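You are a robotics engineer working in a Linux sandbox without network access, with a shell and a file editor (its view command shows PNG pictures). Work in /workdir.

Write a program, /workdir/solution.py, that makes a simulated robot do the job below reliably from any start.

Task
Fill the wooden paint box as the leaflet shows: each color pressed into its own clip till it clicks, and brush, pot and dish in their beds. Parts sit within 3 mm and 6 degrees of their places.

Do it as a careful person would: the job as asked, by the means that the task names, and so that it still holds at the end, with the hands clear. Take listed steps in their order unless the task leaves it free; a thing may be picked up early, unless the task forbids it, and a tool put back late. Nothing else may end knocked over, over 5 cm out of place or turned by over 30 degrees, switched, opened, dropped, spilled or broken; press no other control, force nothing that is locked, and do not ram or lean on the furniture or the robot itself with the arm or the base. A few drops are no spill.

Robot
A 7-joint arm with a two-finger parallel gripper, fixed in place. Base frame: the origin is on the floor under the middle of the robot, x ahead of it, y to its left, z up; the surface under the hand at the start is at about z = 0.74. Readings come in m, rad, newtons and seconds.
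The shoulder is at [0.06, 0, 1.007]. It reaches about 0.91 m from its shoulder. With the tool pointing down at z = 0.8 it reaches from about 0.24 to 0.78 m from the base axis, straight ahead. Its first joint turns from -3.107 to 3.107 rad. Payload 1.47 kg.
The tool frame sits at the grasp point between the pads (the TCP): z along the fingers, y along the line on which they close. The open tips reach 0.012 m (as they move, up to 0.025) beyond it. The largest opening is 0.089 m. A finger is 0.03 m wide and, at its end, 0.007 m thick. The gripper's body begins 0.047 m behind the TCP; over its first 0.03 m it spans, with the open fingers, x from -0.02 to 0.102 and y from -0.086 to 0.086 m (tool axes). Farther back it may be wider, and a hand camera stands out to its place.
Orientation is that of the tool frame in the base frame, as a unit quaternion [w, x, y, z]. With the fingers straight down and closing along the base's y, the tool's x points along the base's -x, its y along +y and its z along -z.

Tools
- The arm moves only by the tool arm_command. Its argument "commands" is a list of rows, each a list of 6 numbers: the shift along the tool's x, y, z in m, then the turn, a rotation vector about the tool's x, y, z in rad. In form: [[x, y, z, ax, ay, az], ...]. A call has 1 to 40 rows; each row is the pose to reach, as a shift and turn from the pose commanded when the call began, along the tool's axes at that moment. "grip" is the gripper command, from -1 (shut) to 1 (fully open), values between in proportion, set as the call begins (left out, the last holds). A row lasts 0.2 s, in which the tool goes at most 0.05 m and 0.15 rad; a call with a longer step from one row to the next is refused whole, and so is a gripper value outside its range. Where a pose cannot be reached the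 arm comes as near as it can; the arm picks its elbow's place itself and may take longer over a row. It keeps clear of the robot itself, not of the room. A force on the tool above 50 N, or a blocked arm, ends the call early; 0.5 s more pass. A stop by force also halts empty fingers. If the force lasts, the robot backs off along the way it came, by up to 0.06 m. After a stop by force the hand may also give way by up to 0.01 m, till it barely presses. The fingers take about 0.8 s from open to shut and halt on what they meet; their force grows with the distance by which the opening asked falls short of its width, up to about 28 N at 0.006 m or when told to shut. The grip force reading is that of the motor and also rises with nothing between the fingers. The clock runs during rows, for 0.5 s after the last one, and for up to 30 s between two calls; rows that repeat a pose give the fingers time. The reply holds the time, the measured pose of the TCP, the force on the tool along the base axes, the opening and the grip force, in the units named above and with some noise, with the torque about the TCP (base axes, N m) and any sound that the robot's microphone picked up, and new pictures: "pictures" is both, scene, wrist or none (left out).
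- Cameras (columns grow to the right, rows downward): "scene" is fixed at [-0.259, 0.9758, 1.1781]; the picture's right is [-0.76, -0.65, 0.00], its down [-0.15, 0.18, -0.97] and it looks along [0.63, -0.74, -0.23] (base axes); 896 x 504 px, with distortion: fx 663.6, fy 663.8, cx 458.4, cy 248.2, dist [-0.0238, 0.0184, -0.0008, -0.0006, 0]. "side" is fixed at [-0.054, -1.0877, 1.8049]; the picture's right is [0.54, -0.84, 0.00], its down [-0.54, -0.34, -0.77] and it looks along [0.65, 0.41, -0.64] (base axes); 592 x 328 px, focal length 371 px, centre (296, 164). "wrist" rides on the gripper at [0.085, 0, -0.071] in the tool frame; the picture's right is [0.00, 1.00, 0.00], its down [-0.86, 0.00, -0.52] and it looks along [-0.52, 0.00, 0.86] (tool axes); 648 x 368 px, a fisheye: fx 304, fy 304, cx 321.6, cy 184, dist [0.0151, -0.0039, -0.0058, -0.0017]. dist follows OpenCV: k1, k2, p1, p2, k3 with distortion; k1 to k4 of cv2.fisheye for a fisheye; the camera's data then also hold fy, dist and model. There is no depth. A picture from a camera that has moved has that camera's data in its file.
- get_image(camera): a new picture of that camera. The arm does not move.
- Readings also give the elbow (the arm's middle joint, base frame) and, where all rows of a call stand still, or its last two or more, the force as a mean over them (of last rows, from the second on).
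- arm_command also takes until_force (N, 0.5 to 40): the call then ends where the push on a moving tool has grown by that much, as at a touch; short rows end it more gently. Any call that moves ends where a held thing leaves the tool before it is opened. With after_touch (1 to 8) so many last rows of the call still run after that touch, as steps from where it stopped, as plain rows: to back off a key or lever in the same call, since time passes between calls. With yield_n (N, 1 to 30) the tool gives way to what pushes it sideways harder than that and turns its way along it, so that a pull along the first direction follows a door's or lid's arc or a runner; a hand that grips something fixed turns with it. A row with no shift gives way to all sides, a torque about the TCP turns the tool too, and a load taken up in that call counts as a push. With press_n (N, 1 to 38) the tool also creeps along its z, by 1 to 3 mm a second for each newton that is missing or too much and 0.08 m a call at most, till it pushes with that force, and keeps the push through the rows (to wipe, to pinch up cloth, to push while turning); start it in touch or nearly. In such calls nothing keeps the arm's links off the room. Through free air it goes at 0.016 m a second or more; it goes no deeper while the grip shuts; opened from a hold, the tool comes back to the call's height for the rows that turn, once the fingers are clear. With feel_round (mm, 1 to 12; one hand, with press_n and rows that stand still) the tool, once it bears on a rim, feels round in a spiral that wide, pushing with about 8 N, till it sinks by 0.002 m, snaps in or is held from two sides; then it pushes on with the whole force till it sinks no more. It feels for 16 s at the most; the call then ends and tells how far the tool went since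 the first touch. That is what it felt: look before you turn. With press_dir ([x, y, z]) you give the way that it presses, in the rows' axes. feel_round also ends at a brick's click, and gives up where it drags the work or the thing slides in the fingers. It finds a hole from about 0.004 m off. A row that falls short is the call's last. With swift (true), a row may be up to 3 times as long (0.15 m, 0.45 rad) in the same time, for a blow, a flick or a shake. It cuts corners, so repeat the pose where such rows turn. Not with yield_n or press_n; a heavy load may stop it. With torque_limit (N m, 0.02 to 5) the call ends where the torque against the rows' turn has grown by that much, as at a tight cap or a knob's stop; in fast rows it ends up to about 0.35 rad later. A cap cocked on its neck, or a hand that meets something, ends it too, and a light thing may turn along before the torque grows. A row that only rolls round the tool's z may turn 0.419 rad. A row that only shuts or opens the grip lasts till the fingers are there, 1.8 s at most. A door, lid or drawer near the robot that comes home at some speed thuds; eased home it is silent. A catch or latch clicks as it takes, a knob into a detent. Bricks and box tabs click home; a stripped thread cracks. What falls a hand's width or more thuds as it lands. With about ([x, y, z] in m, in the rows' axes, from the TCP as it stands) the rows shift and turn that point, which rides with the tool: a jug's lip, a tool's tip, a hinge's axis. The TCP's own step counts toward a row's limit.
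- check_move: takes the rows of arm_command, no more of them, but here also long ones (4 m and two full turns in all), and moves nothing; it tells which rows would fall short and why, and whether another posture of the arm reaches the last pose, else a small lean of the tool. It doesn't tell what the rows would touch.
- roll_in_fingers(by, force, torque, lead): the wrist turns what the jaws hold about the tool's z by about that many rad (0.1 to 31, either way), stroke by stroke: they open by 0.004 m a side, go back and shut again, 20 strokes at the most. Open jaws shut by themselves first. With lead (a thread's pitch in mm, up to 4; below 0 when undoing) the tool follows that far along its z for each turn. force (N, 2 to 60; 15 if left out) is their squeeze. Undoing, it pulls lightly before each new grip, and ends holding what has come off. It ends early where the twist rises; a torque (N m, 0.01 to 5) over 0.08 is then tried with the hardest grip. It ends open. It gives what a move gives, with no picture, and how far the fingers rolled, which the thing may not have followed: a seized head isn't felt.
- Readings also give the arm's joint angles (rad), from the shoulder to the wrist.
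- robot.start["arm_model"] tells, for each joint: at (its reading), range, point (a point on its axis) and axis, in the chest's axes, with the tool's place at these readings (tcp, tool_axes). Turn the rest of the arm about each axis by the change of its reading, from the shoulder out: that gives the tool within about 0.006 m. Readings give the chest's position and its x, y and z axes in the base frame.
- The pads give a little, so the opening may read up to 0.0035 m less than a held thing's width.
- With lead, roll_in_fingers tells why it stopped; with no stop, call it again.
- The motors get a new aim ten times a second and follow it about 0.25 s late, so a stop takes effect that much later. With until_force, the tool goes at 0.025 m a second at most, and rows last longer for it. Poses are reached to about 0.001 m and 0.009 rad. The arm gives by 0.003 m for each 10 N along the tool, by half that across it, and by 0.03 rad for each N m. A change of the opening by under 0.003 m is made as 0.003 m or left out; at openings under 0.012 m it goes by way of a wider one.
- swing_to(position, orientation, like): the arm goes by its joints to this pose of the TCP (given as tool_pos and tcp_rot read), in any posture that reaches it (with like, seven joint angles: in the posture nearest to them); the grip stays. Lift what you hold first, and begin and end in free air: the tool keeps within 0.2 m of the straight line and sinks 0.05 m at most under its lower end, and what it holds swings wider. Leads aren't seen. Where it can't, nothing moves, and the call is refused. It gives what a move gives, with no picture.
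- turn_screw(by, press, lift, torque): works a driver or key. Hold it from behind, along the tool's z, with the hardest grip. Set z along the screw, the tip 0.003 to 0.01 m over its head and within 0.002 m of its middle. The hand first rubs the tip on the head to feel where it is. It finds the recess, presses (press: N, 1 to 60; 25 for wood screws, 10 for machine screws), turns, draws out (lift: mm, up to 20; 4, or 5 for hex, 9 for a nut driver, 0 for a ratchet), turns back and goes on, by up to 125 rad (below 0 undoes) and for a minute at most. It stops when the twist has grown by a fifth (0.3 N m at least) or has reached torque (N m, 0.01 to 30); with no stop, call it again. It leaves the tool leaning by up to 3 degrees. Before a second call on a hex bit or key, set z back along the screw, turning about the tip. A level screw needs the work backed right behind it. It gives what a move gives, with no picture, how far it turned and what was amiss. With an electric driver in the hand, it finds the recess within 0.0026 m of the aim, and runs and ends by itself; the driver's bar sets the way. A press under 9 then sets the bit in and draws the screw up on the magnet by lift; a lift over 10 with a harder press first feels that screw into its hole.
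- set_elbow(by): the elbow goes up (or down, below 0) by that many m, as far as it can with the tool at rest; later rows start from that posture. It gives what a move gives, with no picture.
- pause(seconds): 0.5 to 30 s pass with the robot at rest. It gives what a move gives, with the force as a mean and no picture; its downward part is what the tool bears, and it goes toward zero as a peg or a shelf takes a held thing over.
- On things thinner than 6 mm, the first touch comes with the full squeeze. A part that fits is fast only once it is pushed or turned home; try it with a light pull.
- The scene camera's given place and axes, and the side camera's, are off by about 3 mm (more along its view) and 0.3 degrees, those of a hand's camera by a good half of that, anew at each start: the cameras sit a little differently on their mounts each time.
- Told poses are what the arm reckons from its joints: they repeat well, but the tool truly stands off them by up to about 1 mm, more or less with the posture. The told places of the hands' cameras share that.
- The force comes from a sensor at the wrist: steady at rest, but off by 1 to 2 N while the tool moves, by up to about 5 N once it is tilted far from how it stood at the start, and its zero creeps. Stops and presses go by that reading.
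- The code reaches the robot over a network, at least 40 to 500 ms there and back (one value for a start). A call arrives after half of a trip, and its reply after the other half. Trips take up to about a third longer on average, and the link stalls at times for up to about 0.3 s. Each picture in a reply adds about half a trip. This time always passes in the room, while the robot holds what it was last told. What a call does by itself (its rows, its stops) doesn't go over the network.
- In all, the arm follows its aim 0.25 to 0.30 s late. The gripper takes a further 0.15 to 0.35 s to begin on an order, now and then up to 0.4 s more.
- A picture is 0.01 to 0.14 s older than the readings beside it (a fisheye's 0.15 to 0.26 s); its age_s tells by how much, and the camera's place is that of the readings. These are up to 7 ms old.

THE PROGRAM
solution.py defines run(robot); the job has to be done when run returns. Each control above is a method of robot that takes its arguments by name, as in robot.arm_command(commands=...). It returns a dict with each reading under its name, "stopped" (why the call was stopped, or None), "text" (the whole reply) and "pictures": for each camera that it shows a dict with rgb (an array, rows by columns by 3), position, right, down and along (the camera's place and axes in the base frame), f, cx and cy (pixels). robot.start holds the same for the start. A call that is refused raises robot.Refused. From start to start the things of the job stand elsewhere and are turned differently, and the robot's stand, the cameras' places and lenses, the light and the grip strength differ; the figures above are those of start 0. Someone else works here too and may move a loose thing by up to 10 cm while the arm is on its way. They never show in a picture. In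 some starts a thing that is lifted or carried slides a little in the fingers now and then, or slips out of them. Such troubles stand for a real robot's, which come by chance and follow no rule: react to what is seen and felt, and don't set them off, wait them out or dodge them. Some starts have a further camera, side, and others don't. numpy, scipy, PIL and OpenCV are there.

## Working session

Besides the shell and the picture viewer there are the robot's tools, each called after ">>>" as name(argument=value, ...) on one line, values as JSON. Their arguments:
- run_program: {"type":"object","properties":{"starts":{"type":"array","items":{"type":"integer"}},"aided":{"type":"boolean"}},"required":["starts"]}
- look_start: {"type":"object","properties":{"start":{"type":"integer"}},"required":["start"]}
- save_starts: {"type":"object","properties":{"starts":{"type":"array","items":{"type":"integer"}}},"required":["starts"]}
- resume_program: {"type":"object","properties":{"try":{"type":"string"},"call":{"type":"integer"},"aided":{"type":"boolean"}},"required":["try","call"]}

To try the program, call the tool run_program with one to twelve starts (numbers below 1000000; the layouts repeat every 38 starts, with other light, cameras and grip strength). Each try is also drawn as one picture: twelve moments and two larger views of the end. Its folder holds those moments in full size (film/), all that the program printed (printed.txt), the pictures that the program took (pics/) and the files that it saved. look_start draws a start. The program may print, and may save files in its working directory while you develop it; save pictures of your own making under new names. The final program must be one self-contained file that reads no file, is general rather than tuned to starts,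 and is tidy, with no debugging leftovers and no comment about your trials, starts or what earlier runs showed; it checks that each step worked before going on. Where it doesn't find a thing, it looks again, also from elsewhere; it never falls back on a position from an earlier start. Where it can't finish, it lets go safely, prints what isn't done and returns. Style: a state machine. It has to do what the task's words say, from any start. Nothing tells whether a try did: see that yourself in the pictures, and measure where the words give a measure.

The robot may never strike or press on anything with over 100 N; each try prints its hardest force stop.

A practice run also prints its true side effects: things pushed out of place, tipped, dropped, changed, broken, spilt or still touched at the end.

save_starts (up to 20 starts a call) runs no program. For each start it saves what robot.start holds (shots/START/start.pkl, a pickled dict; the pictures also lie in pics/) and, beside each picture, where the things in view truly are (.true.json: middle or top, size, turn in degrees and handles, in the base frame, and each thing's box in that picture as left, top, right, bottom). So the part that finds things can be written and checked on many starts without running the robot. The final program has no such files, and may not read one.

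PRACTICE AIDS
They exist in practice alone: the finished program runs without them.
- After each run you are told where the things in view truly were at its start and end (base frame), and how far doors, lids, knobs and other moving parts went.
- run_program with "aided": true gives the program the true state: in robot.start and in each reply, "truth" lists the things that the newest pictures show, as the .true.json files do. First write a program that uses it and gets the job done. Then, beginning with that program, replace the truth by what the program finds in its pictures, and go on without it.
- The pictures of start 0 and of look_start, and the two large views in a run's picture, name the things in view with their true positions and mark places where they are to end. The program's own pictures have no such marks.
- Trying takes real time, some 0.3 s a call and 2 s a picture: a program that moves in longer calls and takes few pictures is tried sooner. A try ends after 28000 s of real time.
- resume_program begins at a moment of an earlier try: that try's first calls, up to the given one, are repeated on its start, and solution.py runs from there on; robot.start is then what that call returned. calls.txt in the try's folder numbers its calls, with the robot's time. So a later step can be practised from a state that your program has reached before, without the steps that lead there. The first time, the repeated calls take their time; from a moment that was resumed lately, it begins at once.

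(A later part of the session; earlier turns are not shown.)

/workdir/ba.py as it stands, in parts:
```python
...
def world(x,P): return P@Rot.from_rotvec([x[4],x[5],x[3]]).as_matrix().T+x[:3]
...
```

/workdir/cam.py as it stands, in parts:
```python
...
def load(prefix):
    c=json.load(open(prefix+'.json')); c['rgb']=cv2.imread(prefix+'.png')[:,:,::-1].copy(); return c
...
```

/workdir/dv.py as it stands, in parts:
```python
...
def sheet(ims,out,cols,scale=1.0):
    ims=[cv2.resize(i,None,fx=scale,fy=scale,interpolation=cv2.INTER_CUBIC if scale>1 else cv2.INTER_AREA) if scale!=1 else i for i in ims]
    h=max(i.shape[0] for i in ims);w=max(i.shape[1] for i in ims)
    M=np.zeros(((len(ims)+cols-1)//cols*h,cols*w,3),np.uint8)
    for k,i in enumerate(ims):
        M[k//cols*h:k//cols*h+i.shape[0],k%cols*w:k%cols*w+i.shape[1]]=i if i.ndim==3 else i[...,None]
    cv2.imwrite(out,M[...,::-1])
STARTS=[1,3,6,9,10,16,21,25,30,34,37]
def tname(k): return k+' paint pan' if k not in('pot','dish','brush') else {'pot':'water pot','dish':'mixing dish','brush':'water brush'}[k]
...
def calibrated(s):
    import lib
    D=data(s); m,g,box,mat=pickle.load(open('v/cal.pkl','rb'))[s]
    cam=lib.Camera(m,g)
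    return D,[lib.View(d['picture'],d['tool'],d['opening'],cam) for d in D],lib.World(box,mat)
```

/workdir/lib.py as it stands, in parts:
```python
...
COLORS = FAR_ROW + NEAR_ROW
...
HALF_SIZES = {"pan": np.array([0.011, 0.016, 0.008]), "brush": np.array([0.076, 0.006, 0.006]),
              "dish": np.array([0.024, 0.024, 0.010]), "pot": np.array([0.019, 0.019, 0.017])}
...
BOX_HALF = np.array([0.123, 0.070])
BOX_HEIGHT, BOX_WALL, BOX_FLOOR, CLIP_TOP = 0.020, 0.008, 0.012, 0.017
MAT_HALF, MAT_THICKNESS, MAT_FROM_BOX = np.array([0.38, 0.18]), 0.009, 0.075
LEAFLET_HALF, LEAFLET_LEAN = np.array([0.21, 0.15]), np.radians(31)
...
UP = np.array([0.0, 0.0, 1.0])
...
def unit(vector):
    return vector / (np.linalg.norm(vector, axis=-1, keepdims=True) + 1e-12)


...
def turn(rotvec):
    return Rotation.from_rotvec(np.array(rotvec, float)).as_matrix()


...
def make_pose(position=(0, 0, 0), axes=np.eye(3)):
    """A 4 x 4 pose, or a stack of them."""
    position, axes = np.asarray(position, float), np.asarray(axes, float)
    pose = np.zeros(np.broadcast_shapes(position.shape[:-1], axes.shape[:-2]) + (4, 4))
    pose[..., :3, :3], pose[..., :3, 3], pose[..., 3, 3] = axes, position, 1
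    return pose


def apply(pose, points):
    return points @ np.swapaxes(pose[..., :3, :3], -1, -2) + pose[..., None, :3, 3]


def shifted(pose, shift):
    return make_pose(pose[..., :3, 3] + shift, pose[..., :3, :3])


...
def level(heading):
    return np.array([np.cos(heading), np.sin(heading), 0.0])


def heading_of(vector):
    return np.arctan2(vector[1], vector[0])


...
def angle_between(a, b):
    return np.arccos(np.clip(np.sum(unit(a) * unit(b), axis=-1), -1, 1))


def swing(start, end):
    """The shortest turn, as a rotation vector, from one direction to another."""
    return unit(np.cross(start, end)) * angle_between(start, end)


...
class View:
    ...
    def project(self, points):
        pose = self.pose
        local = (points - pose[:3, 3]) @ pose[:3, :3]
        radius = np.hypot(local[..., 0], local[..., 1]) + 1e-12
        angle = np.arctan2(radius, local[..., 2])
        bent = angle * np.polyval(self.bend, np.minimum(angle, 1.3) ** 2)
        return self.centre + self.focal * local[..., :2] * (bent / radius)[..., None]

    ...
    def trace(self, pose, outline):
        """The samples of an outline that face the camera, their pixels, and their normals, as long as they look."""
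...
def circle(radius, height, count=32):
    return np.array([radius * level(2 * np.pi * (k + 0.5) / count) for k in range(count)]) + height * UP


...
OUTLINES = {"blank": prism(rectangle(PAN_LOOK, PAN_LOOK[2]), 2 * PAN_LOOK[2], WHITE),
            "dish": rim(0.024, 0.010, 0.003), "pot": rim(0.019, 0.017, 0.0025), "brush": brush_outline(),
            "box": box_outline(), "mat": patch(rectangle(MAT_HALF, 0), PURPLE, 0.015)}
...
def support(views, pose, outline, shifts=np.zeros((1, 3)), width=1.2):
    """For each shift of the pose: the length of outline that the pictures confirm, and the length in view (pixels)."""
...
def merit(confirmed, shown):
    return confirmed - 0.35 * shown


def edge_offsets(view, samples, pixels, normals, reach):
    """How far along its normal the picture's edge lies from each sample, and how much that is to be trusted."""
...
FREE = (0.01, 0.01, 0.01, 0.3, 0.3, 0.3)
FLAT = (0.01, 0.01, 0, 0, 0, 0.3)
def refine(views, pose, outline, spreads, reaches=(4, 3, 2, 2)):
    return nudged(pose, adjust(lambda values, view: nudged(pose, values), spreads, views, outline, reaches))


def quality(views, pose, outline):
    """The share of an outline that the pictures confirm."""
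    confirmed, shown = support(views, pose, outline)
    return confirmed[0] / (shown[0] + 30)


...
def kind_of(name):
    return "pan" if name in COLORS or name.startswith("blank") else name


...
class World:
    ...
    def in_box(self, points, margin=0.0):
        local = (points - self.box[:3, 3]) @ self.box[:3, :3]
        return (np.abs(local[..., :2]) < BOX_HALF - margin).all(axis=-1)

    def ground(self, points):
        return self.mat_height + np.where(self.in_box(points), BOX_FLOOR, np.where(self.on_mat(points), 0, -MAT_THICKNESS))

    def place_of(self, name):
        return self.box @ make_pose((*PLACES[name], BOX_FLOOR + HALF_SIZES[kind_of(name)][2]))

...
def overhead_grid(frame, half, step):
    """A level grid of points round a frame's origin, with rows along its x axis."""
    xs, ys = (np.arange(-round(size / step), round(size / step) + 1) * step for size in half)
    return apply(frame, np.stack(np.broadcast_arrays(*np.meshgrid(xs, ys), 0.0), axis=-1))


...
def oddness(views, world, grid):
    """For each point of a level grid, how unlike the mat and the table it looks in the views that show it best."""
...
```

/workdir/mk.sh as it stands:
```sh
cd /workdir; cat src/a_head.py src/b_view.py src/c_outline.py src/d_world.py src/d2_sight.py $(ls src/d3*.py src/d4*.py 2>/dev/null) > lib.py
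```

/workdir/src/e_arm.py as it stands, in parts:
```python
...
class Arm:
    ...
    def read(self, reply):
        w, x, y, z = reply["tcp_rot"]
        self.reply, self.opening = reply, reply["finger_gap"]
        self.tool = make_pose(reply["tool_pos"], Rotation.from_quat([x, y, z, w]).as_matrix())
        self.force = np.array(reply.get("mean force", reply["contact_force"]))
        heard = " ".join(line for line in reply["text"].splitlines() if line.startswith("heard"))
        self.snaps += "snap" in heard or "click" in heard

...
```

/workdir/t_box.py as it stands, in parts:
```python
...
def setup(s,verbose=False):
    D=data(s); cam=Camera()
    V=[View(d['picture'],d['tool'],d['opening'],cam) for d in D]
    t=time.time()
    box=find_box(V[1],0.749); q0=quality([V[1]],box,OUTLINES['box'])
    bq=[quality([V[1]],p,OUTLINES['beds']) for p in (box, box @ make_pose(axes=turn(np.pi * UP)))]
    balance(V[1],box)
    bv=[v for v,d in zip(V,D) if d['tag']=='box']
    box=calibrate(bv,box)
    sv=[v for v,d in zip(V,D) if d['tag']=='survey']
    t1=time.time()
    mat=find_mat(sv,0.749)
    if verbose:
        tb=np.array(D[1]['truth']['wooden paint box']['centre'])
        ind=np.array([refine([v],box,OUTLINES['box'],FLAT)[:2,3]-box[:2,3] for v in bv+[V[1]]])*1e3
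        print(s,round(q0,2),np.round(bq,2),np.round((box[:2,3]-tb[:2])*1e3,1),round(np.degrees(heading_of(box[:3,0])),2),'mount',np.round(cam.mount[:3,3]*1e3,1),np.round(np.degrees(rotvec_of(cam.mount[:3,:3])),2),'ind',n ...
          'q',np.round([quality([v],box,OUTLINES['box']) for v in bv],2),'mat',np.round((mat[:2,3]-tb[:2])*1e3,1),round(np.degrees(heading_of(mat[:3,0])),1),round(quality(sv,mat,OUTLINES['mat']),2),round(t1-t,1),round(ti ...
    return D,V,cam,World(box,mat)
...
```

View /workdir/v/a.png

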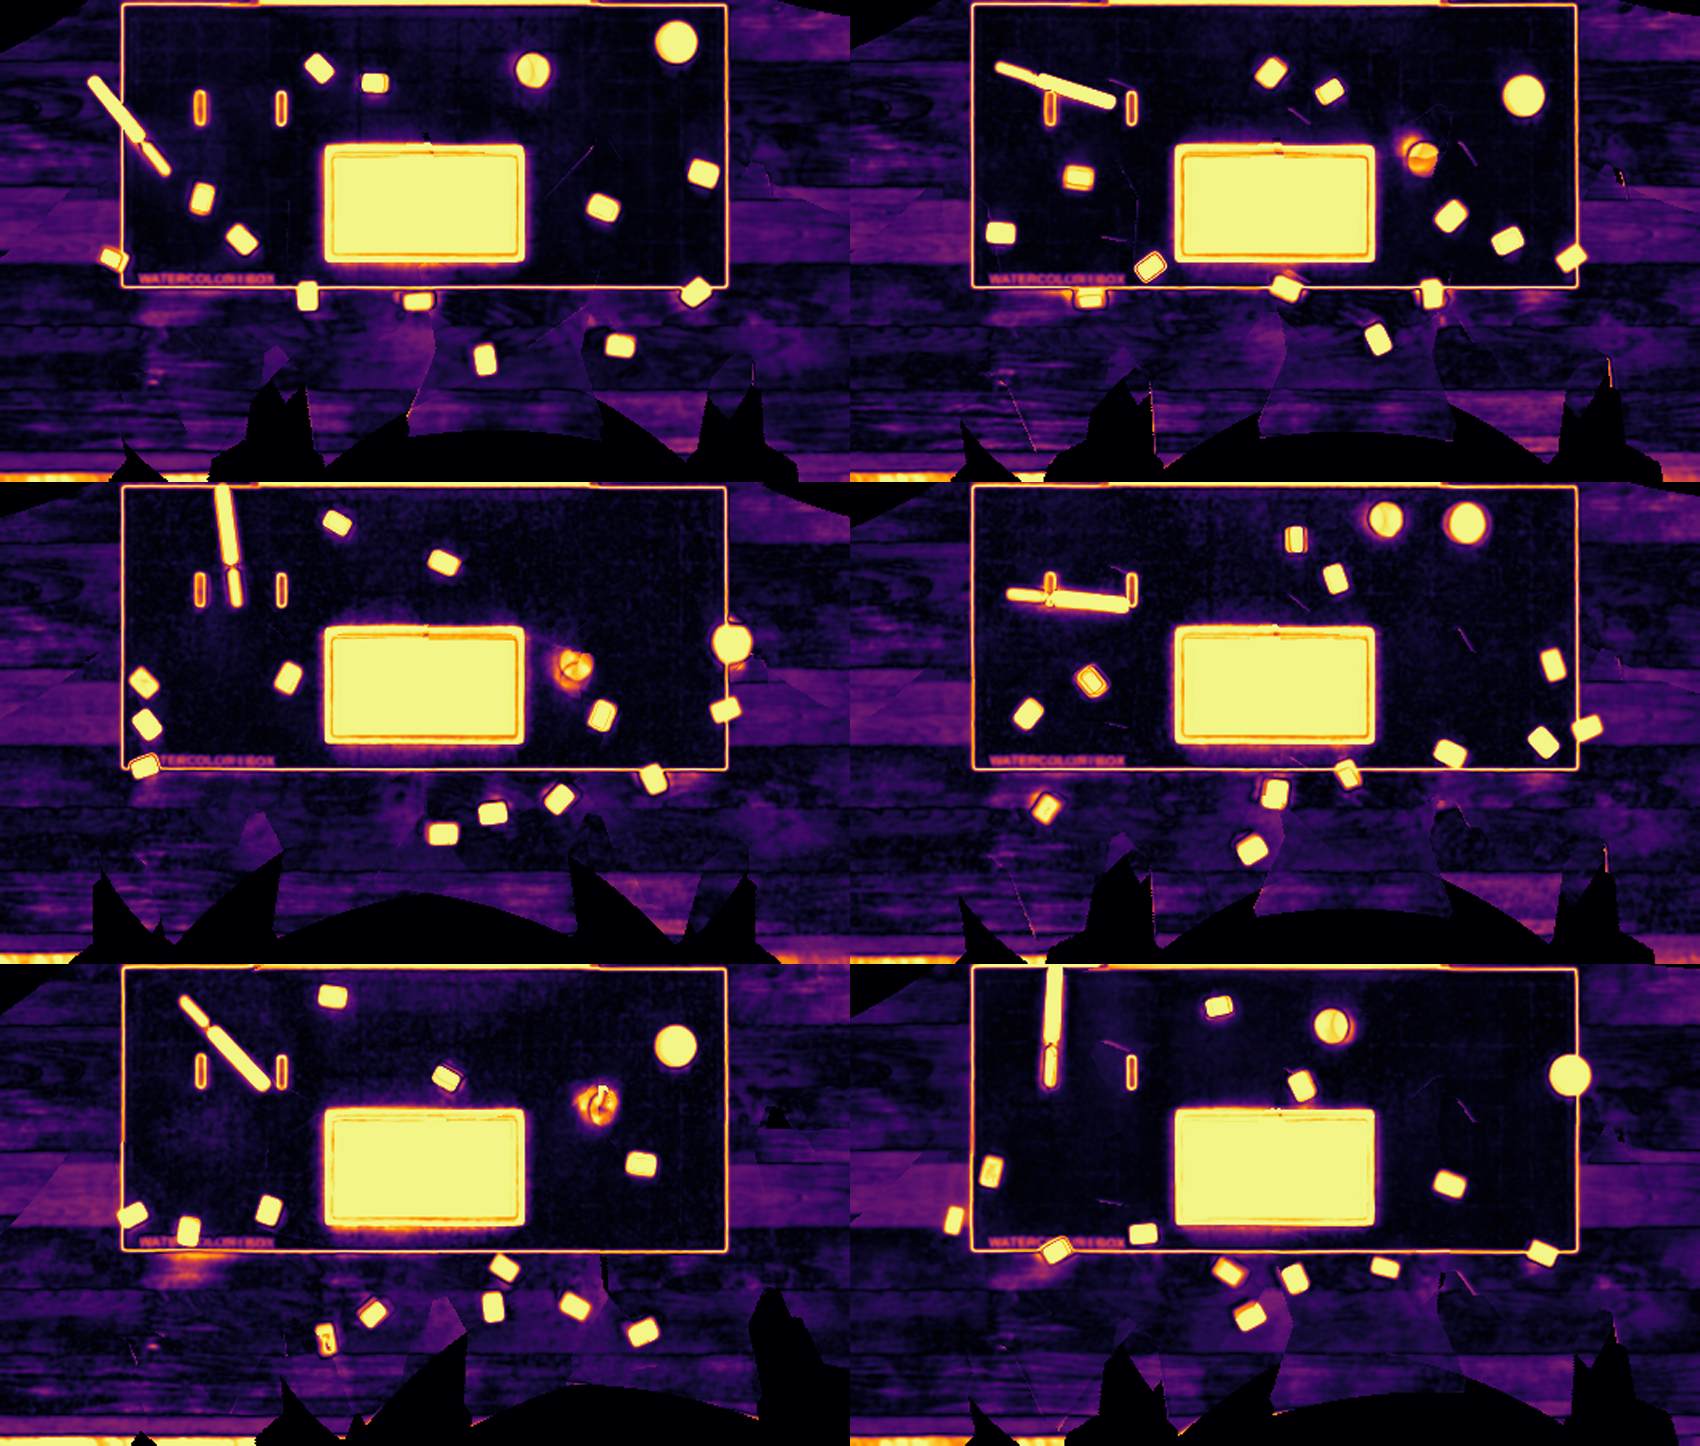

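```bash
cd /workdir && sed -i '/bq=/d; s/np.round(bq,2),//' t_box.py && python t_box.py >/dev/null; cat >> src/d3_things.py <<'E'


def spots(views, world):
    """Places outside the box where something lies, the plainest first."""
    grid = overhead_grid(world.mat @ make_pose((0, -0.12, 0.011)), (0.55, 0.32), 0.002)
    odd = (oddness(views, world, grid) > 4.5) & ~world.in_box(grid, -0.004) & ~world.by_leaflet(grid)
    crowd, found = cv2.GaussianBlur(odd.astype(np.float32), (0, 0), 4), []
    while crowd.max() > 0.4 and len(found) < 45:
        row, column = np.unravel_index(crowd.argmax(), crowd.shape)
        found.append(grid[row, column])
        cv2.circle(crowd, (int(column), int(row)), 11, 0, -1)
    return found


def resting_axes(kind):
    """The ways in which a thing of this kind may lie."""
    def spun(axes, span, step):
        return [turn(np.radians(heading) * UP) @ axes for heading in range(0, span, step)]

    leans = [np.eye(3)] + [turn(0.45 * level(k * np.pi / 4)) for k in range(8)]
    on_side, on_end = turn((0, np.pi / 2, 0)), turn((np.pi / 2, 0, 0))
    if kind == "brush":
        return [axes for dip in (0, -0.07, 0.07) for axes in spun(turn((0, dip, 0)), 360, 3)]
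    if kind in ("dish", "pot"):
        return leans + spun(on_side, 360, 15)
    span = 360 if kind == "pan" else 180
    return [axes for lean in leans for axes in spun(lean, 180, 15)] + spun(on_side, span, 15) + spun(on_end, span, 15)


def height_of(kind, axes):
    """How far the middle of a thing lies over its lowest point."""
    half, upward = HALF_SIZES[kind_of(kind)], np.abs(axes[..., 2, :])
    if kind == "brush":
        return half[0] * upward[..., 0] + half[1]
    if kind in ("dish", "pot"):
        return half[0] * np.hypot(upward[..., 0], upward[..., 1]) + half[2] * upward[..., 2]
    return upward @ half


def settle(views, world, kind, pose):
    """Where a thing lies flat on the ground, fits it again with that knowledge."""
    tilts = angle_between(pose[:3, :3].T * np.sign(pose[2, :3, None]), UP)
    face = np.argmin(tilts)
    axes = turn(swing(pose[:3, face] * np.sign(pose[2, face]), UP)) @ pose[:3, :3]
    flat = make_pose((*pose[:2, 3], world.ground(pose[:3, 3]) + height_of(kind, axes)), axes)
    if tilts[face] < (0.025 if kind == "brush" else 0.14) and abs(flat[2, 3] - pose[2, 3]) < 0.0025:
        return refine(views, flat, OUTLINES[kind], FLAT, (2, 2))
    return pose


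def search(views, world, kind, near, radius, choices=None):
    """The pose near a place in which a kind of thing fits the pictures best, and its merit."""
    outline = OUTLINES[kind]
    offsets = overhead_grid(np.eye(4), (radius, radius), 0.002).reshape(-1, 3)
    offsets = offsets[np.linalg.norm(offsets, axis=1) < radius + 0.001]
    shifts = np.vstack([offsets + height * UP for height in world.levels_near(near)]) - near[2] * UP
    guesses = []
    for axes in resting_axes(kind) if choices is None else choices:
        pose = make_pose(near + height_of(kind, axes) * UP, axes)
        merits = merit(*support(views, pose, outline[::2], shifts, 1.8))
        guesses.append((merits.max(), shifted(pose, shifts[merits.argmax()])))
    guesses.sort(key=lambda guess: -guess[0])
    poses = [refine(views, pose, outline, FREE) for _, pose in guesses[:4]]
    merits = [merit(*support(views, pose, outline))[0] for pose in poses]
    return settle(views, world, kind, poses[np.argmax(merits)]), max(merits)
E
python - <<'E'
s=open('/workdir/src/d_world.py').read()
s=s.replace('''    def place_of(''','''    def levels_near(self, point):
        """The heights on which a thing near this point may rest."""
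        around = point + circle(0.018, 0, 8)
        heights = set(self.ground(around).round(5))
        if self.in_box(around).any():
            heights |= {self.mat_height + CLIP_TOP, self.mat_height + BOX_FLOOR + 2 * HALF_SIZES["pan"][2]}
        return sorted(heights)

    def by_leaflet(self, points):
        local = (points - self.mat[:3, 3]) @ self.mat[:3, :3]
        return (np.abs(local[..., 0]) < LEAFLET_HALF[0] + 0.01) & (local[..., 1] > MAT_HALF[1] - 0.008)

    def place_of(''')
open('/workdir/src/d_world.py','w').write(s)
E
sh mk.sh; cat > t_fit.py <<'E'
from dv import *
from lib import *
import time,sys
rng=np.random.default_rng(0)
def draw(v,pose,outline,r=55,k=2):
    im=np.clip(v.image*v.camera.gains,0,255).astype(np.uint8)
    c=v.project(pose[:3,3]).round().astype(int)
    im=cv2.copyMakeBorder(im,r+300,r+300,r+300,r+300,cv2.BORDER_CONSTANT)[c[1]+300:c[1]+300+2*r,c[0]+300:c[0]+300+2*r]
    im=cv2.resize(im,None,fx=k,fy=k,interpolation=cv2.INTER_CUBIC)
    _,px,_=v.trace(pose,outline)
    for p in (px-c+r+0.5)*k-0.5: cv2.circle(im,tuple((p*8).round().astype(int).tolist()),8,(0,255,0),-1,cv2.LINE_AA,3)
    return im
if __name__=='__main__':
  R={}
  for s in map(int,sys.argv[1:]):
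    D,V,W=calibrated(s); off=W.box[:3,3]-np.array(D[1]['truth']['wooden paint box']['centre']); off[2]=0
    out=[]
    t0=time.time()
    for k in COLORS+('dish','pot'):
        I=[i for i,d in enumerate(D) if d['tag']=='close '+k]; vs=[V[i] for i in I]
        t=D[I[-1]]['truth'][tname(k)]; p=np.array(t['centre'])
        near=p+rng.normal(0,0.003,3)
        res=[search(vs,W,kind,near,0.01)+(kind,) for kind in (('pan','blank') if k in COLORS else (k,))]
        pose,m,kind=max(res,key=lambda r:r[1])
        e=(pose[:3,3]-p-off)*1e3; tilt=np.degrees(angle_between(pose[:3,2],UP))
        dy=(np.degrees(heading_of(pose[:3,1]))-90-t['yaw']+90)%180-90
        q=quality(vs,pose,OUTLINES[kind])
        R[s,k]=(pose,kind)
        bad=np.abs(e).max()>1.6 or abs(tilt-t['tilt'])>4 or (k in COLORS and abs(dy)>3 and t['tilt']==0) or q<0.6
        out.append(q)
        if bad or t['tilt']: print(' ',s,k,kind,e.round(1),'tilt',round(tilt),t['tilt'],'dyaw',round(dy,1),'q',round(q,2),[round(r[1]) for r in res],'BAD' if bad else '')
    print(s,np.round(out,2),round(time.time()-t0,1))
  pickle.dump(R,open(f'v/fit{sys.argv[1]}.pkl','wb'))
E
export OMP_NUM_THREADS=1 OPENBLAS_NUM_THREADS=1; python t_fit.py 1 3 6 9 10 16 > v/o1 & python t_fit.py 21 25 30 34 37 > v/o2; wait; cat v/o1 v/o2
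```

```text
  1 white blank [ 0.1 -1.6  3.8] tilt 20 0 dyaw -4.8 q 0.77 [57, 192] BAD
  1 yellow blank [ 0.7 -0.3  3. ] tilt 88 90 dyaw -4.8 q 0.81 [192, 205] BAD
  1 orange pan [-0.2  0.1  0. ] tilt 0 0 dyaw -0.2 q 0.53 [346, 150] BAD
  1 red pan [ 0.8 -0.2  0.6] tilt 25 24 dyaw -0.5 q 0.85 [388, 256] 
  1 pink pan [-0.1  0.3  0. ] tilt 0 0 dyaw -0.6 q 0.45 [367, 200] BAD
  1 purple pan [0.2 1.4 0. ] tilt 0 0 dyaw -0.4 q 0.37 [434, 228] BAD
  1 blue pan [0.2 0.8 0. ] tilt 0 0 dyaw 0.3 q 0.42 [386, 212] BAD
  1 teal pan [0.4 0.6 0. ] tilt 0 0 dyaw 1.1 q 0.53 [291, 149] BAD
  1 green pan [-0.3  0.3  0. ] tilt 0 0 dyaw -1.3 q 0.39 [267, 188] BAD
  1 brown blank [ 1.5 -2.6  6.2] tilt 12 0 dyaw 4.6 q 0.45 [44, 51] BAD
  1 grey pan [-0.1  0.1  1.6] tilt 27 29 dyaw -6.8 q 0.81 [361, 236] BAD
  1 black pan [0.  0.4 0. ] tilt 0 0 dyaw -0.3 q 0.51 [370, 244] BAD
  1 pot pot [  2.1 -12.1   2. ] tilt 90 0 dyaw -48.0 q 0.0 [0] BAD
1 [0.77 0.81 0.53 0.85 0.45 0.37 0.42 0.53 0.39 0.45 0.81 0.51 0.9  0.  ] 3.6
  3 yellow pan [ 0.3 -0.5  0. ] tilt 0 0 dyaw 0.6 q 0.48 [396, 202] BAD
  3 orange pan [1.  0.4 0. ] tilt 0 0 dyaw 0.3 q 0.49 [426, 200] BAD
  3 red pan [ 0.6 -0.9  1.4] tilt 21 21 dyaw -0.2 q 0.87 [414, 209] 
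  3 pink pan [-0.5 -0.   0. ] tilt 0 0 dyaw -0.9 q 0.31 [438, 237] BAD
  3 purple pan [ 0.6 -0.3  0. ] tilt 0 0 dyaw 0.2 q 0.32 [421, 246] BAD
  3 blue pan [ 0.4 -0.1  0. ] tilt 0 0 dyaw 0.4 q 0.53 [394, 224] BAD
  3 teal pan [0.7 0.3 0. ] tilt 0 0 dyaw 0.0 q 0.47 [384, 203] BAD
  3 green pan [0.6 0.1 0. ] tilt 0 0 dyaw 0.9 q 0.38 [392, 234] BAD
  3 brown pan [-0.5 -0.2  2.6] tilt 0 0 dyaw 0.9 q 0.83 [395, 211] BAD
  3 grey pan [ 0.6 -0.   0. ] tilt 0 0 dyaw 0.2 q 0.44 [428, 229] BAD
3 [0.83 0.48 0.49 0.87 0.31 0.32 0.53 0.47 0.38 0.83 0.44 0.67 0.86 0.87] 3.3
  6 yellow pan [ 0.7 -0.5  0. ] tilt 0 0 dyaw 1.5 q 0.45 [423, 227] BAD
  6 orange pan [ 1.6 -1.   2.5] tilt 87 90 dyaw 70.9 q 0.87 [215, 215] BAD
  6 red pan [ 0.6 -0.2  0. ] tilt 0 0 dyaw 0.1 q 0.51 [362, 235] BAD
  6 pink pan [ 0.5 -0.5  0. ] tilt 0 0 dyaw 0.9 q 0.54 [464, 270] BAD
  6 purple pan [0.1 0.2 0. ] tilt 0 0 dyaw 0.7 q 0.56 [379, 195] BAD
  6 blue pan [ 0.2 -0.4  0. ] tilt 0 0 dyaw 0.4 q 0.34 [443, 124] BAD
  6 teal pan [0.4 0.5 0. ] tilt 0 0 dyaw 1.3 q 0.28 [430, 222] BAD
  6 green pan [0.5 1.4 0. ] tilt 0 0 dyaw -0.8 q 0.4 [372, 222] BAD
  6 grey blank [0.2 0.9 3.7] tilt 26 0 dyaw 0.3 q 0.88 [155, 243] BAD
  6 black pan [ 0.5 -0.1  0. ] tilt 0 0 dyaw -0.5 q 0.47 [333, 204] BAD
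6 [0.75 0.45 0.87 0.51 0.54 0.56 0.34 0.28 0.4  0.67 0.88 0.47 0.88 0.94] 3.6
  9 white blank [-0.8 -0.8  0.3] tilt 8 0 dyaw -0.1 q 0.86 [83, 240] BAD
  9 yellow pan [-0.   0.6  0. ] tilt 0 0 dyaw 2.6 q 0.57 [436, 217] BAD
  9 orange pan [-0.4 -0.2  0. ] tilt 0 0 dyaw 0.3 q 0.44 [452, 140] BAD
  9 pink pan [0.2 0.2 0. ] tilt 0 0 dyaw 1.9 q 0.42 [387, 233] BAD
  9 purple pan [0.3 0.2 0. ] tilt 0 0 dyaw 0.4 q 0.32 [389, 156] BAD
  9 teal blank [-0.4 -0.1  0. ] tilt 90 90 dyaw 1.3 q 0.8 [191, 204] 
  9 green pan [-0.3 -0.2  0. ] tilt 0 0 dyaw -0.3 q 0.47 [441, 178] BAD
  9 dish dish [0.5 0.4 2.6] tilt 1 0 dyaw -12.7 q 0.92 [601] BAD
  9 pot pot [-0.8  0.8 -3.4] tilt 0 0 dyaw 33.6 q 0.92 [486] BAD
9 [0.86 0.57 0.44 0.7  0.42 0.32 0.79 0.8  0.47 0.62 0.83 0.79 0.92 0.92] 3.4
  10 white blank [-0.5  0.8  1.7] tilt 31 27 dyaw 5.0 q 0.74 [23, 181] BAD
  10 yellow pan [-1.   1.1  5. ] tilt 13 0 dyaw -1.4 q 0.71 [291, 206] BAD
  10 orange pan [-0.1  0.1  0. ] tilt 0 0 dyaw -0.2 q 0.47 [413, 114] BAD
  10 red pan [ 0.2 -0.2  0. ] tilt 0 0 dyaw 1.0 q 0.47 [458, 245] BAD
  10 pink pan [-0.3 -0.7  3.1] tilt 6 0 dyaw -2.3 q 0.56 [176, 96] BAD
  10 purple pan [ 0.2 -0.   0. ] tilt 0 0 dyaw -0.7 q 0.41 [400, 137] BAD
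  10 blue pan [ 0.5 -0.3  2.6] tilt 2 0 dyaw 1.5 q 0.89 [434, 98] BAD
  10 teal pan [0.  0.1 0. ] tilt 0 0 dyaw 0.2 q 0.49 [413, 200] BAD
  10 green pan [ 0.  -0.3  0. ] tilt 0 0 dyaw -1.4 q 0.48 [433, 223] BAD
  10 brown pan [ 0.1 -0.   0.5] tilt 28 28 dyaw -0.5 q 0.82 [367, 229] 
  10 pot pot [ -8.6 -10.    2. ] tilt 90 0 dyaw 13.0 q 0.0 [0] BAD
10 [0.74 0.71 0.47 0.47 0.56 0.41 0.89 0.49 0.48 0.82 0.78 0.86 0.73 0.  ] 3.5
  16 white blank [0.7 0.5 1.3] tilt 19 20 dyaw 3.2 q 0.92 [46, 272] 
  16 yellow pan [-0.2  0.2  0. ] tilt 0 0 dyaw 0.0 q 0.54 [480, 118] BAD
  16 orange pan [0.2 0.1 0. ] tilt 0 0 dyaw -3.2 q 0.4 [387, 235] BAD
  16 red pan [ 0.3 -0.3  4. ] tilt 25 0 dyaw 0.6 q 0.69 [280, 254] BAD
  16 pink pan [ 0.  -1.5  0. ] tilt 0 0 dyaw 0.6 q 0.56 [383, 206] BAD
  16 purple pan [0.1 0.3 0. ] tilt 0 0 dyaw 0.7 q 0.46 [438, 221] BAD
  16 blue blank [1.1 1.  4.4] tilt 21 0 dyaw 3.1 q 0.68 [151, 159] BAD
  16 teal blank [-0.3  1.8  5.7] tilt 30 0 dyaw 1.1 q 0.7 [34, 166] BAD
  16 green pan [-0.2 -0.9  0. ] tilt 0 0 dyaw 0.2 q 0.49 [470, 241] BAD
  16 brown pan [-0.  -0.1  0. ] tilt 0 0 dyaw -0.8 q 0.44 [451, 124] BAD
  16 grey pan [ 0.9 -0.2  0. ] tilt 0 0 dyaw -0.3 q 0.39 [468, 254] BAD
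  16 black pan [-0.8  0.6  0. ] tilt 0 0 dyaw 0.5 q 0.29 [480, 264] BAD
  16 dish dish [1.  0.4 0.7] tilt 23 23 dyaw -54.3 q 0.96 [637] 
  16 pot pot [ -5.5 -10.1   2. ] tilt 90 0 dyaw 72.0 q 0.0 [0] BAD
16 [0.92 0.54 0.4  0.69 0.56 0.46 0.68 0.7  0.49 0.44 0.39 0.29 0.96 0.  ] 3.5
  21 white blank [0.2 0.2 0.5] tilt 20 21 dyaw 3.5 q 0.88 [24, 245] 
  21 yellow pan [-0.4  0.3  0. ] tilt 0 0 dyaw 0.4 q 0.47 [311, 211] BAD
  21 orange pan [-0.1 -0.2  0. ] tilt 0 0 dyaw 0.7 q 0.45 [365, 160] BAD
  21 pink pan [-0.6  1.2  0. ] tilt 0 0 dyaw 1.2 q 0.55 [381, 240] BAD
  21 purple pan [-0.2 -0.1  3. ] tilt 14 0 dyaw -0.4 q 0.69 [278, 235] BAD
  21 blue pan [ 0.3 -0.7  0. ] tilt 0 0 dyaw 0.4 q 0.35 [313, 231] BAD
  21 teal pan [-0.1 -0.7  0. ] tilt 0 0 dyaw -0.6 q 0.54 [449, 249] BAD
  21 green pan [0.3 0.8 0. ] tilt 0 0 dyaw -1.2 q 0.34 [322, 197] BAD
  21 brown pan [-0.3 -0.   1.7] tilt 27 27 dyaw 5.0 q 0.76 [327, 119] BAD
  21 grey pan [-0.1 -0.3  0. ] tilt 0 0 dyaw 0.5 q 0.44 [374, 219] BAD
  21 black pan [ 0.4 -0.7  0. ] tilt 0 0 dyaw 0.8 q 0.6 [405, 257] BAD
  21 pot pot [ -0.4 -12.5   2. ] tilt 90 0 dyaw -36.0 q 0.0 [0] BAD
21 [0.88 0.47 0.45 0.63 0.55 0.69 0.35 0.54 0.34 0.76 0.44 0.6  0.82 0.  ] 3.3
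  25 yellow pan [-0.1 -0.5  0. ] tilt 0 0 dyaw -0.6 q 0.57 [385, 216] BAD
  25 orange pan [0.2 0.5 0. ] tilt 0 0 dyaw -0.0 q 0.56 [391, 173] BAD
  25 red pan [0.1 0.1 0. ] tilt 0 0 dyaw -0.4 q 0.47 [330, 132] BAD
  25 pink pan [0.1 0.2 0. ] tilt 0 0 dyaw 1.2 q 0.47 [265, 179] BAD
  25 purple pan [-0.1  0.3  0. ] tilt 0 0 dyaw 1.3 q 0.38 [337, 159] BAD
  25 blue pan [-0.   0.2  0. ] tilt 0 0 dyaw -0.7 q 0.49 [293, 132] BAD
  25 teal pan [ 0.5 -0.6  0. ] tilt 0 0 dyaw -1.1 q 0.55 [460, 243] BAD
  25 green pan [ 0.6 -0.1  0. ] tilt 0 0 dyaw 0.4 q 0.4 [381, 186] BAD
  25 brown pan [-0.3  0.3  0. ] tilt 0 0 dyaw 0.4 q 0.53 [412, 228] BAD
  25 grey pan [-0.2 -0.2  0. ] tilt 0 0 dyaw 0.9 q 0.47 [374, 158] BAD
  25 black pan [ 0.5 -0.6  0. ] tilt 0 0 dyaw 0.3 q 0.56 [357, 235] BAD
  25 pot pot [ 0.4 -1.6  0. ] tilt 0 0 dyaw -30.0 q 0.45 [369] BAD
25 [0.73 0.57 0.56 0.47 0.47 0.38 0.49 0.55 0.4  0.53 0.47 0.56 0.95 0.45] 3.3
  30 yellow pan [-0.3  0.4  0. ] tilt 0 0 dyaw 0.2 q 0.46 [325, 186] BAD
  30 orange pan [0.3 0.7 0. ] tilt 0 0 dyaw -0.9 q 0.31 [373, 200] BAD
  30 red pan [ 0.1 -0.2  1. ] tilt 24 24 dyaw -5.4 q 0.91 [435, 250] 
  30 pink pan [-0.2  0.5  0. ] tilt 0 0 dyaw 0.0 q 0.5 [417, 175] BAD
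  30 blue pan [-0.5  0.6  0. ] tilt 0 0 dyaw 0.8 q 0.44 [404, 254] BAD
  30 teal pan [ 0.6 -0.7  1. ] tilt 19 20 dyaw 4.1 q 0.81 [381, 204] 
  30 green pan [ 0.8 -0.3  0. ] tilt 0 0 dyaw -0.0 q 0.54 [409, 171] BAD
  30 brown pan [-0.7  0.7  0. ] tilt 0 0 dyaw 0.3 q 0.54 [439, 251] BAD
  30 grey blank [1.  1.2 6.4] tilt 29 0 dyaw -0.3 q 0.86 [140, 204] BAD
  30 black pan [-0.2  0.9  0. ] tilt 0 0 dyaw 0.9 q 0.25 [420, 263] BAD
30 [0.77 0.46 0.31 0.91 0.5  0.6  0.44 0.81 0.54 0.54 0.86 0.25 0.72 0.88] 3.3
  34 orange pan [-0.3  0.   0. ] tilt 90 90 dyaw 5.9 q 0.62 [159, 120] 
  34 red blank [-0.1 -0.5  0. ] tilt 90 90 dyaw 45.5 q 0.72 [182, 249] 
  34 purple pan [ 0.3 -0.6  0. ] tilt 0 0 dyaw 0.1 q 0.6 [418, 166] BAD
  34 blue pan [-0.4 -0.   0. ] tilt 0 0 dyaw 1.5 q 0.56 [374, 226] BAD
  34 green pan [-0.4  0.2  0. ] tilt 0 0 dyaw -0.1 q 0.51 [426, 237] BAD
  34 black pan [-0.  0.  0.] tilt 0 0 dyaw 0.2 q 0.54 [346, 122] BAD
34 [0.78 0.62 0.62 0.72 0.76 0.6  0.56 0.64 0.51 0.61 0.84 0.54 0.81 0.86] 3.5
  37 white blank [-0.3 -1.   3.5] tilt 27 0 dyaw 0.8 q 0.75 [73, 181] BAD
  37 yellow pan [0.5 0.1 0. ] tilt 0 0 dyaw -0.7 q 0.52 [404, 183] BAD
  37 orange pan [-0.   0.6  0. ] tilt 0 0 dyaw -1.1 q 0.39 [401, 220] BAD
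  37 red pan [ 0.3 -0.2  0. ] tilt 0 0 dyaw -0.4 q 0.58 [294, 206] BAD
  37 pink pan [ 1.4 -1.   0. ] tilt 0 0 dyaw 0.4 q 0.53 [421, 237] BAD
  37 purple pan [-0.3  1.2  0. ] tilt 0 0 dyaw 0.1 q 0.15 [411, 208] BAD
  37 blue pan [-0.6  0.6  0. ] tilt 0 0 dyaw -0.1 q 0.26 [412, 218] BAD
  37 teal blank [ 0.1 -0.   0. ] tilt 90 90 dyaw -0.3 q 0.6 [149, 162] BAD
  37 green pan [-0.2 -0.   2. ] tilt 22 23 dyaw 3.9 q 0.85 [403, 192] BAD
  37 brown pan [ 1.1 -0.1  0. ] tilt 0 0 dyaw -1.6 q 0.42 [385, 220] BAD
  37 grey pan [0.  0.1 2.7] tilt 5 0 dyaw 1.2 q 0.71 [294, 141] BAD
  37 black pan [-0.3  0.3  0. ] tilt 0 0 dyaw 0.3 q 0.48 [359, 115] BAD
37 [0.75 0.52 0.39 0.58 0.53 0.15 0.26 0.6  0.85 0.42 0.71 0.48 0.94 0.81] 3.3
```

```bash
cd /workdir && python -c "
from t_fit import *
R={**pickle.load(open('v/fit1.pkl','rb')),**pickle.load(open('v/fit21.pkl','rb'))}
ims=[]
for s,ks in [(9,'purple orange'),(10,'pink teal'),(37,'purple blue'),(16,'black teal')]:
    D,V,W=calibrated(s)
    for k in ks.split():
        for v,d in zip(V,D):
            if d['tag']=='close '+k: ims.append(draw(v,R[s,k][0],OUTLINES[R[s,k][1]],45,4))
sheet(ims,'v/a.png',4,1)"
```

```text
(no output)
```

View /workdir/v/a.png

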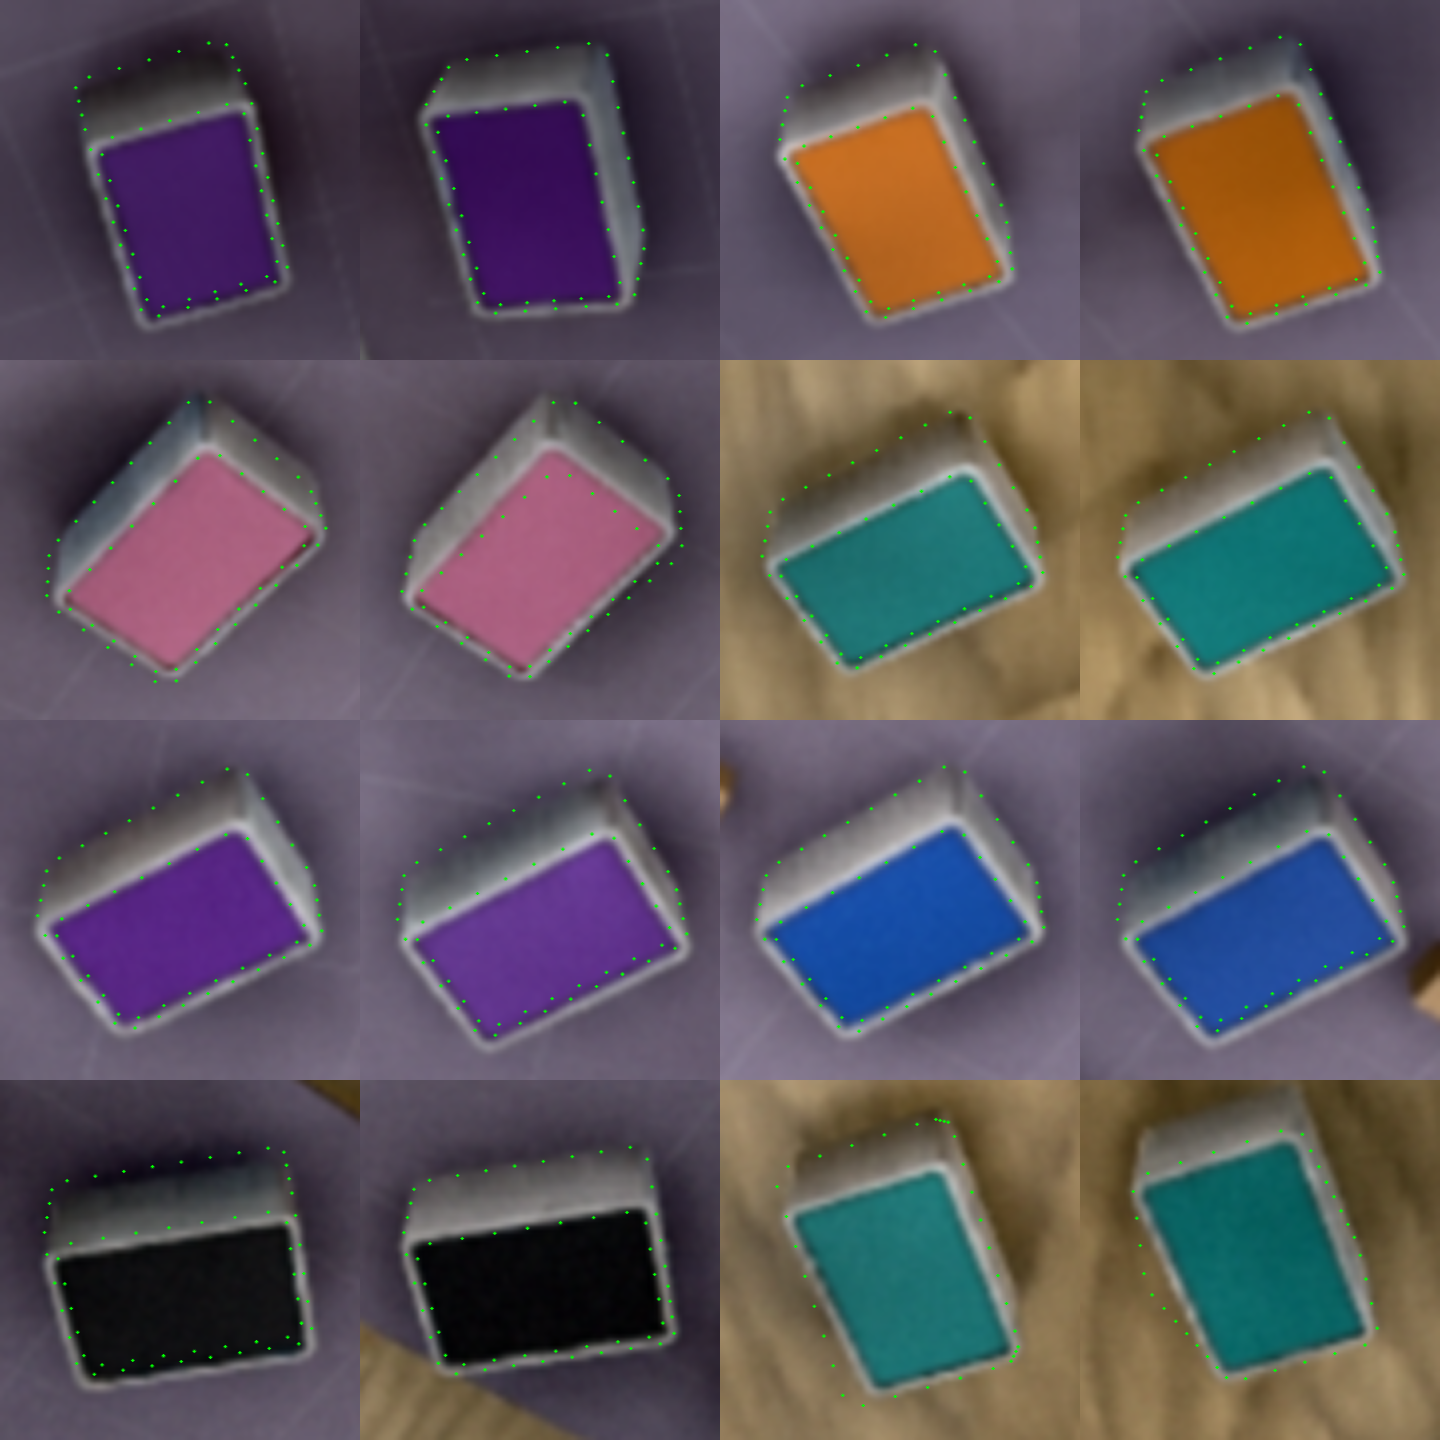

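```bash
cd /workdir && cat > t_geo.py <<'E'
from dv import *
from lib import *
import collections
C=collections.defaultdict(list)
def collect(name,v,pose,outline,reach=3):
    s,px,n=v.trace(pose,outline)
    if not len(s): return
    off,tr=edge_offsets(v,s,px,n,reach)
    P=apply(pose,s[:,0]); t=unit(s[:,1]); out=np.cross(t,UP); out*=np.sign(np.sum(out*s[:,0],-1))[:,None]
    a=np.sum((v.project(P+1e-3*out@pose[:3,:3].T)-px)*unit(n),-1); b=np.sum((v.project(P+1e-3*UP)-px)*unit(n),-1)
    ok=(tr>0.5)&(abs(t[:,2])<0.5)
    C[name].append(np.c_[a,b,off][ok])
for s in STARTS:
    D,V,W=calibrated(s); off=W.box[:3,3]-np.array(D[1]['truth']['wooden paint box']['centre']); off[2]=0
    B=OUTLINES['box']; n=len(B)
    outer=(np.abs(B[:,0,:2])>BOX_HALF-1e-4).any(1); foot=B[:,0,2]<0.015
    for v,d in zip(V,D):
        if d['tag']=='box':
            for ax in (0,1):
                m=abs(B[:,1,1-ax])>1e-4
                collect(f'box outer{ax}',v,W.box,B[outer&m]); collect(f'box inner{ax}',v,W.box,B[~outer&~foot&m]); collect(f'box foot{ax}',v,W.box,B[foot&m])
        if d['tag']=='survey': collect('mat',v,W.mat,OUTLINES['mat'])
    for k in COLORS[1:]+('dish','pot'):
        I=[i for i,d in enumerate(D) if d['tag']=='close '+k]; vs=[V[i] for i in I]
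        t=D[I[-1]]['truth'][tname(k)]
        if t['tilt']: continue
        O=OUTLINES[kind_of(k)]
        pose=make_pose(np.array(t['centre'])+off,turn(np.radians(t['yaw'])*UP))
        p2=refine(vs,shifted(pose,0.0015*UP),O,(0.003,0.003,0.003,0,0,0.05))
        if quality(vs,p2,O)<0.6: continue
        C['z '+kind_of(k)].append([[s,p2[2,3]-pose[2,3]]])
        p2[2,3]=pose[2,3]+0.0015
        for v in vs:
            if k in COLORS:
                collect('pan paint',v,p2,O[O[:,4,0]<0],2); collect('pan top',v,p2,O[(O[:,4,0]>0)&(O[:,0,2]>0.007)],2); collect('pan bottom',v,p2,O[(O[:,4,0]>0)&(O[:,0,2]<-0.007)])
            else:
                collect(k+' outer',v,p2,O[O[:,4,0]>0],2); collect(k+' inner',v,p2,O[O[:,4,0]<0],2)
for k,x in sorted(C.items()):
    x=np.vstack(x)
    if k[0]=='z': print(k,[(s,round(1e3*np.median(x[x[:,0]==s,1]),1)) for s in STARTS if (x[:,0]==s).any()]); continue
    w=np.ones(len(x))
    for _ in range(10):
        c=np.linalg.lstsq(x[:,:2]*w[:,None],x[:,2]*w,rcond=None)[0]; r=x[:,2]-x[:,:2]@c; w=1/np.sqrt(1+(r/0.5)**2)
    print(k,len(x),'out,up mm',c.round(2),'res',np.median(abs(r)).round(2),'ratio range',np.percentile(x[:,1]/x[:,0],[5,50,95]).round(2))
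E
python t_geo.py
```

```text
box foot0 2378 out,up mm [-0.08  1.09] res 0.27 ratio range [0.03 0.66 1.53]
box foot1 3967 out,up mm [0.09 0.8 ] res 0.18 ratio range [0.02 0.42 0.96]
box inner1 725 out,up mm [0.04 0.05] res 0.15 ratio range [-0.27 -0.25 -0.  ]
box outer0 1982 out,up mm [-0.23 -0.1 ] res 0.18 ratio range [0.59 1.35 1.67]
box outer1 3707 out,up mm [-0.03 -0.59] res 0.18 ratio range [0.08 0.5  1.07]
dish inner 601 out,up mm [-0.05 -0.62] res 0.52 ratio range [-0.5   0.22  0.83]
dish outer 638 out,up mm [ 0.15 -0.48] res 0.47 ratio range [-0.48  0.17  0.85]
mat 3178 out,up mm [-0.08 -0.08] res 0.39 ratio range [0.1  0.14 1.06]
pan bottom 2155 out,up mm [0.54 0.89] res 0.43 ratio range [-0.52 -0.35 -0.03]
pan paint 5036 out,up mm [ 0.22 -0.49] res 0.33 ratio range [-0.57  0.08  0.75]
pan top 3024 out,up mm [ 0.49 -0.21] res 0.32 ratio range [0.05 0.51 0.77]
pot inner 560 out,up mm [-0.21 -1.26] res 0.53 ratio range [-0.56  0.01  0.82]
pot outer 498 out,up mm [-0.13 -1.22] res 0.48 ratio range [-0.55 -0.08  0.85]
z dish [(1, np.float64(0.9)), (3, np.float64(1.0)), (6, np.float64(0.1)), (9, np.float64(2.6)), (10, np.float64(1.4)), (21, np.float64(1.1)), (25, np.float64(0.2)), (30, np.float64(1.7)), (34, np.float64(1.1)), (37, np.float64(0.5))]
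z pan [(1, np.float64(1.3)), (3, np.float64(1.6)), (6, np.float64(1.4)), (9, np.float64(1.1)), (10, np.float64(1.5)), (16, np.float64(1.7)), (21, np.float64(1.5)), (25, np.float64(1.3)), (30, np.float64(1.3)), (34, np.float64(0.8)), (37, np.float64(1.7))]
z pot [(1, np.float64(-0.8)), (3, np.float64(0.4)), (6, np.float64(0.4)), (9, np.float64(-3.4)), (10, np.float64(-0.2)), (16, np.float64(-0.0)), (21, np.float64(-0.6)), (25, np.float64(1.7)), (30, np.float64(0.2)), (34, np.float64(-0.5)), (37, np.float64(0.9))]
```

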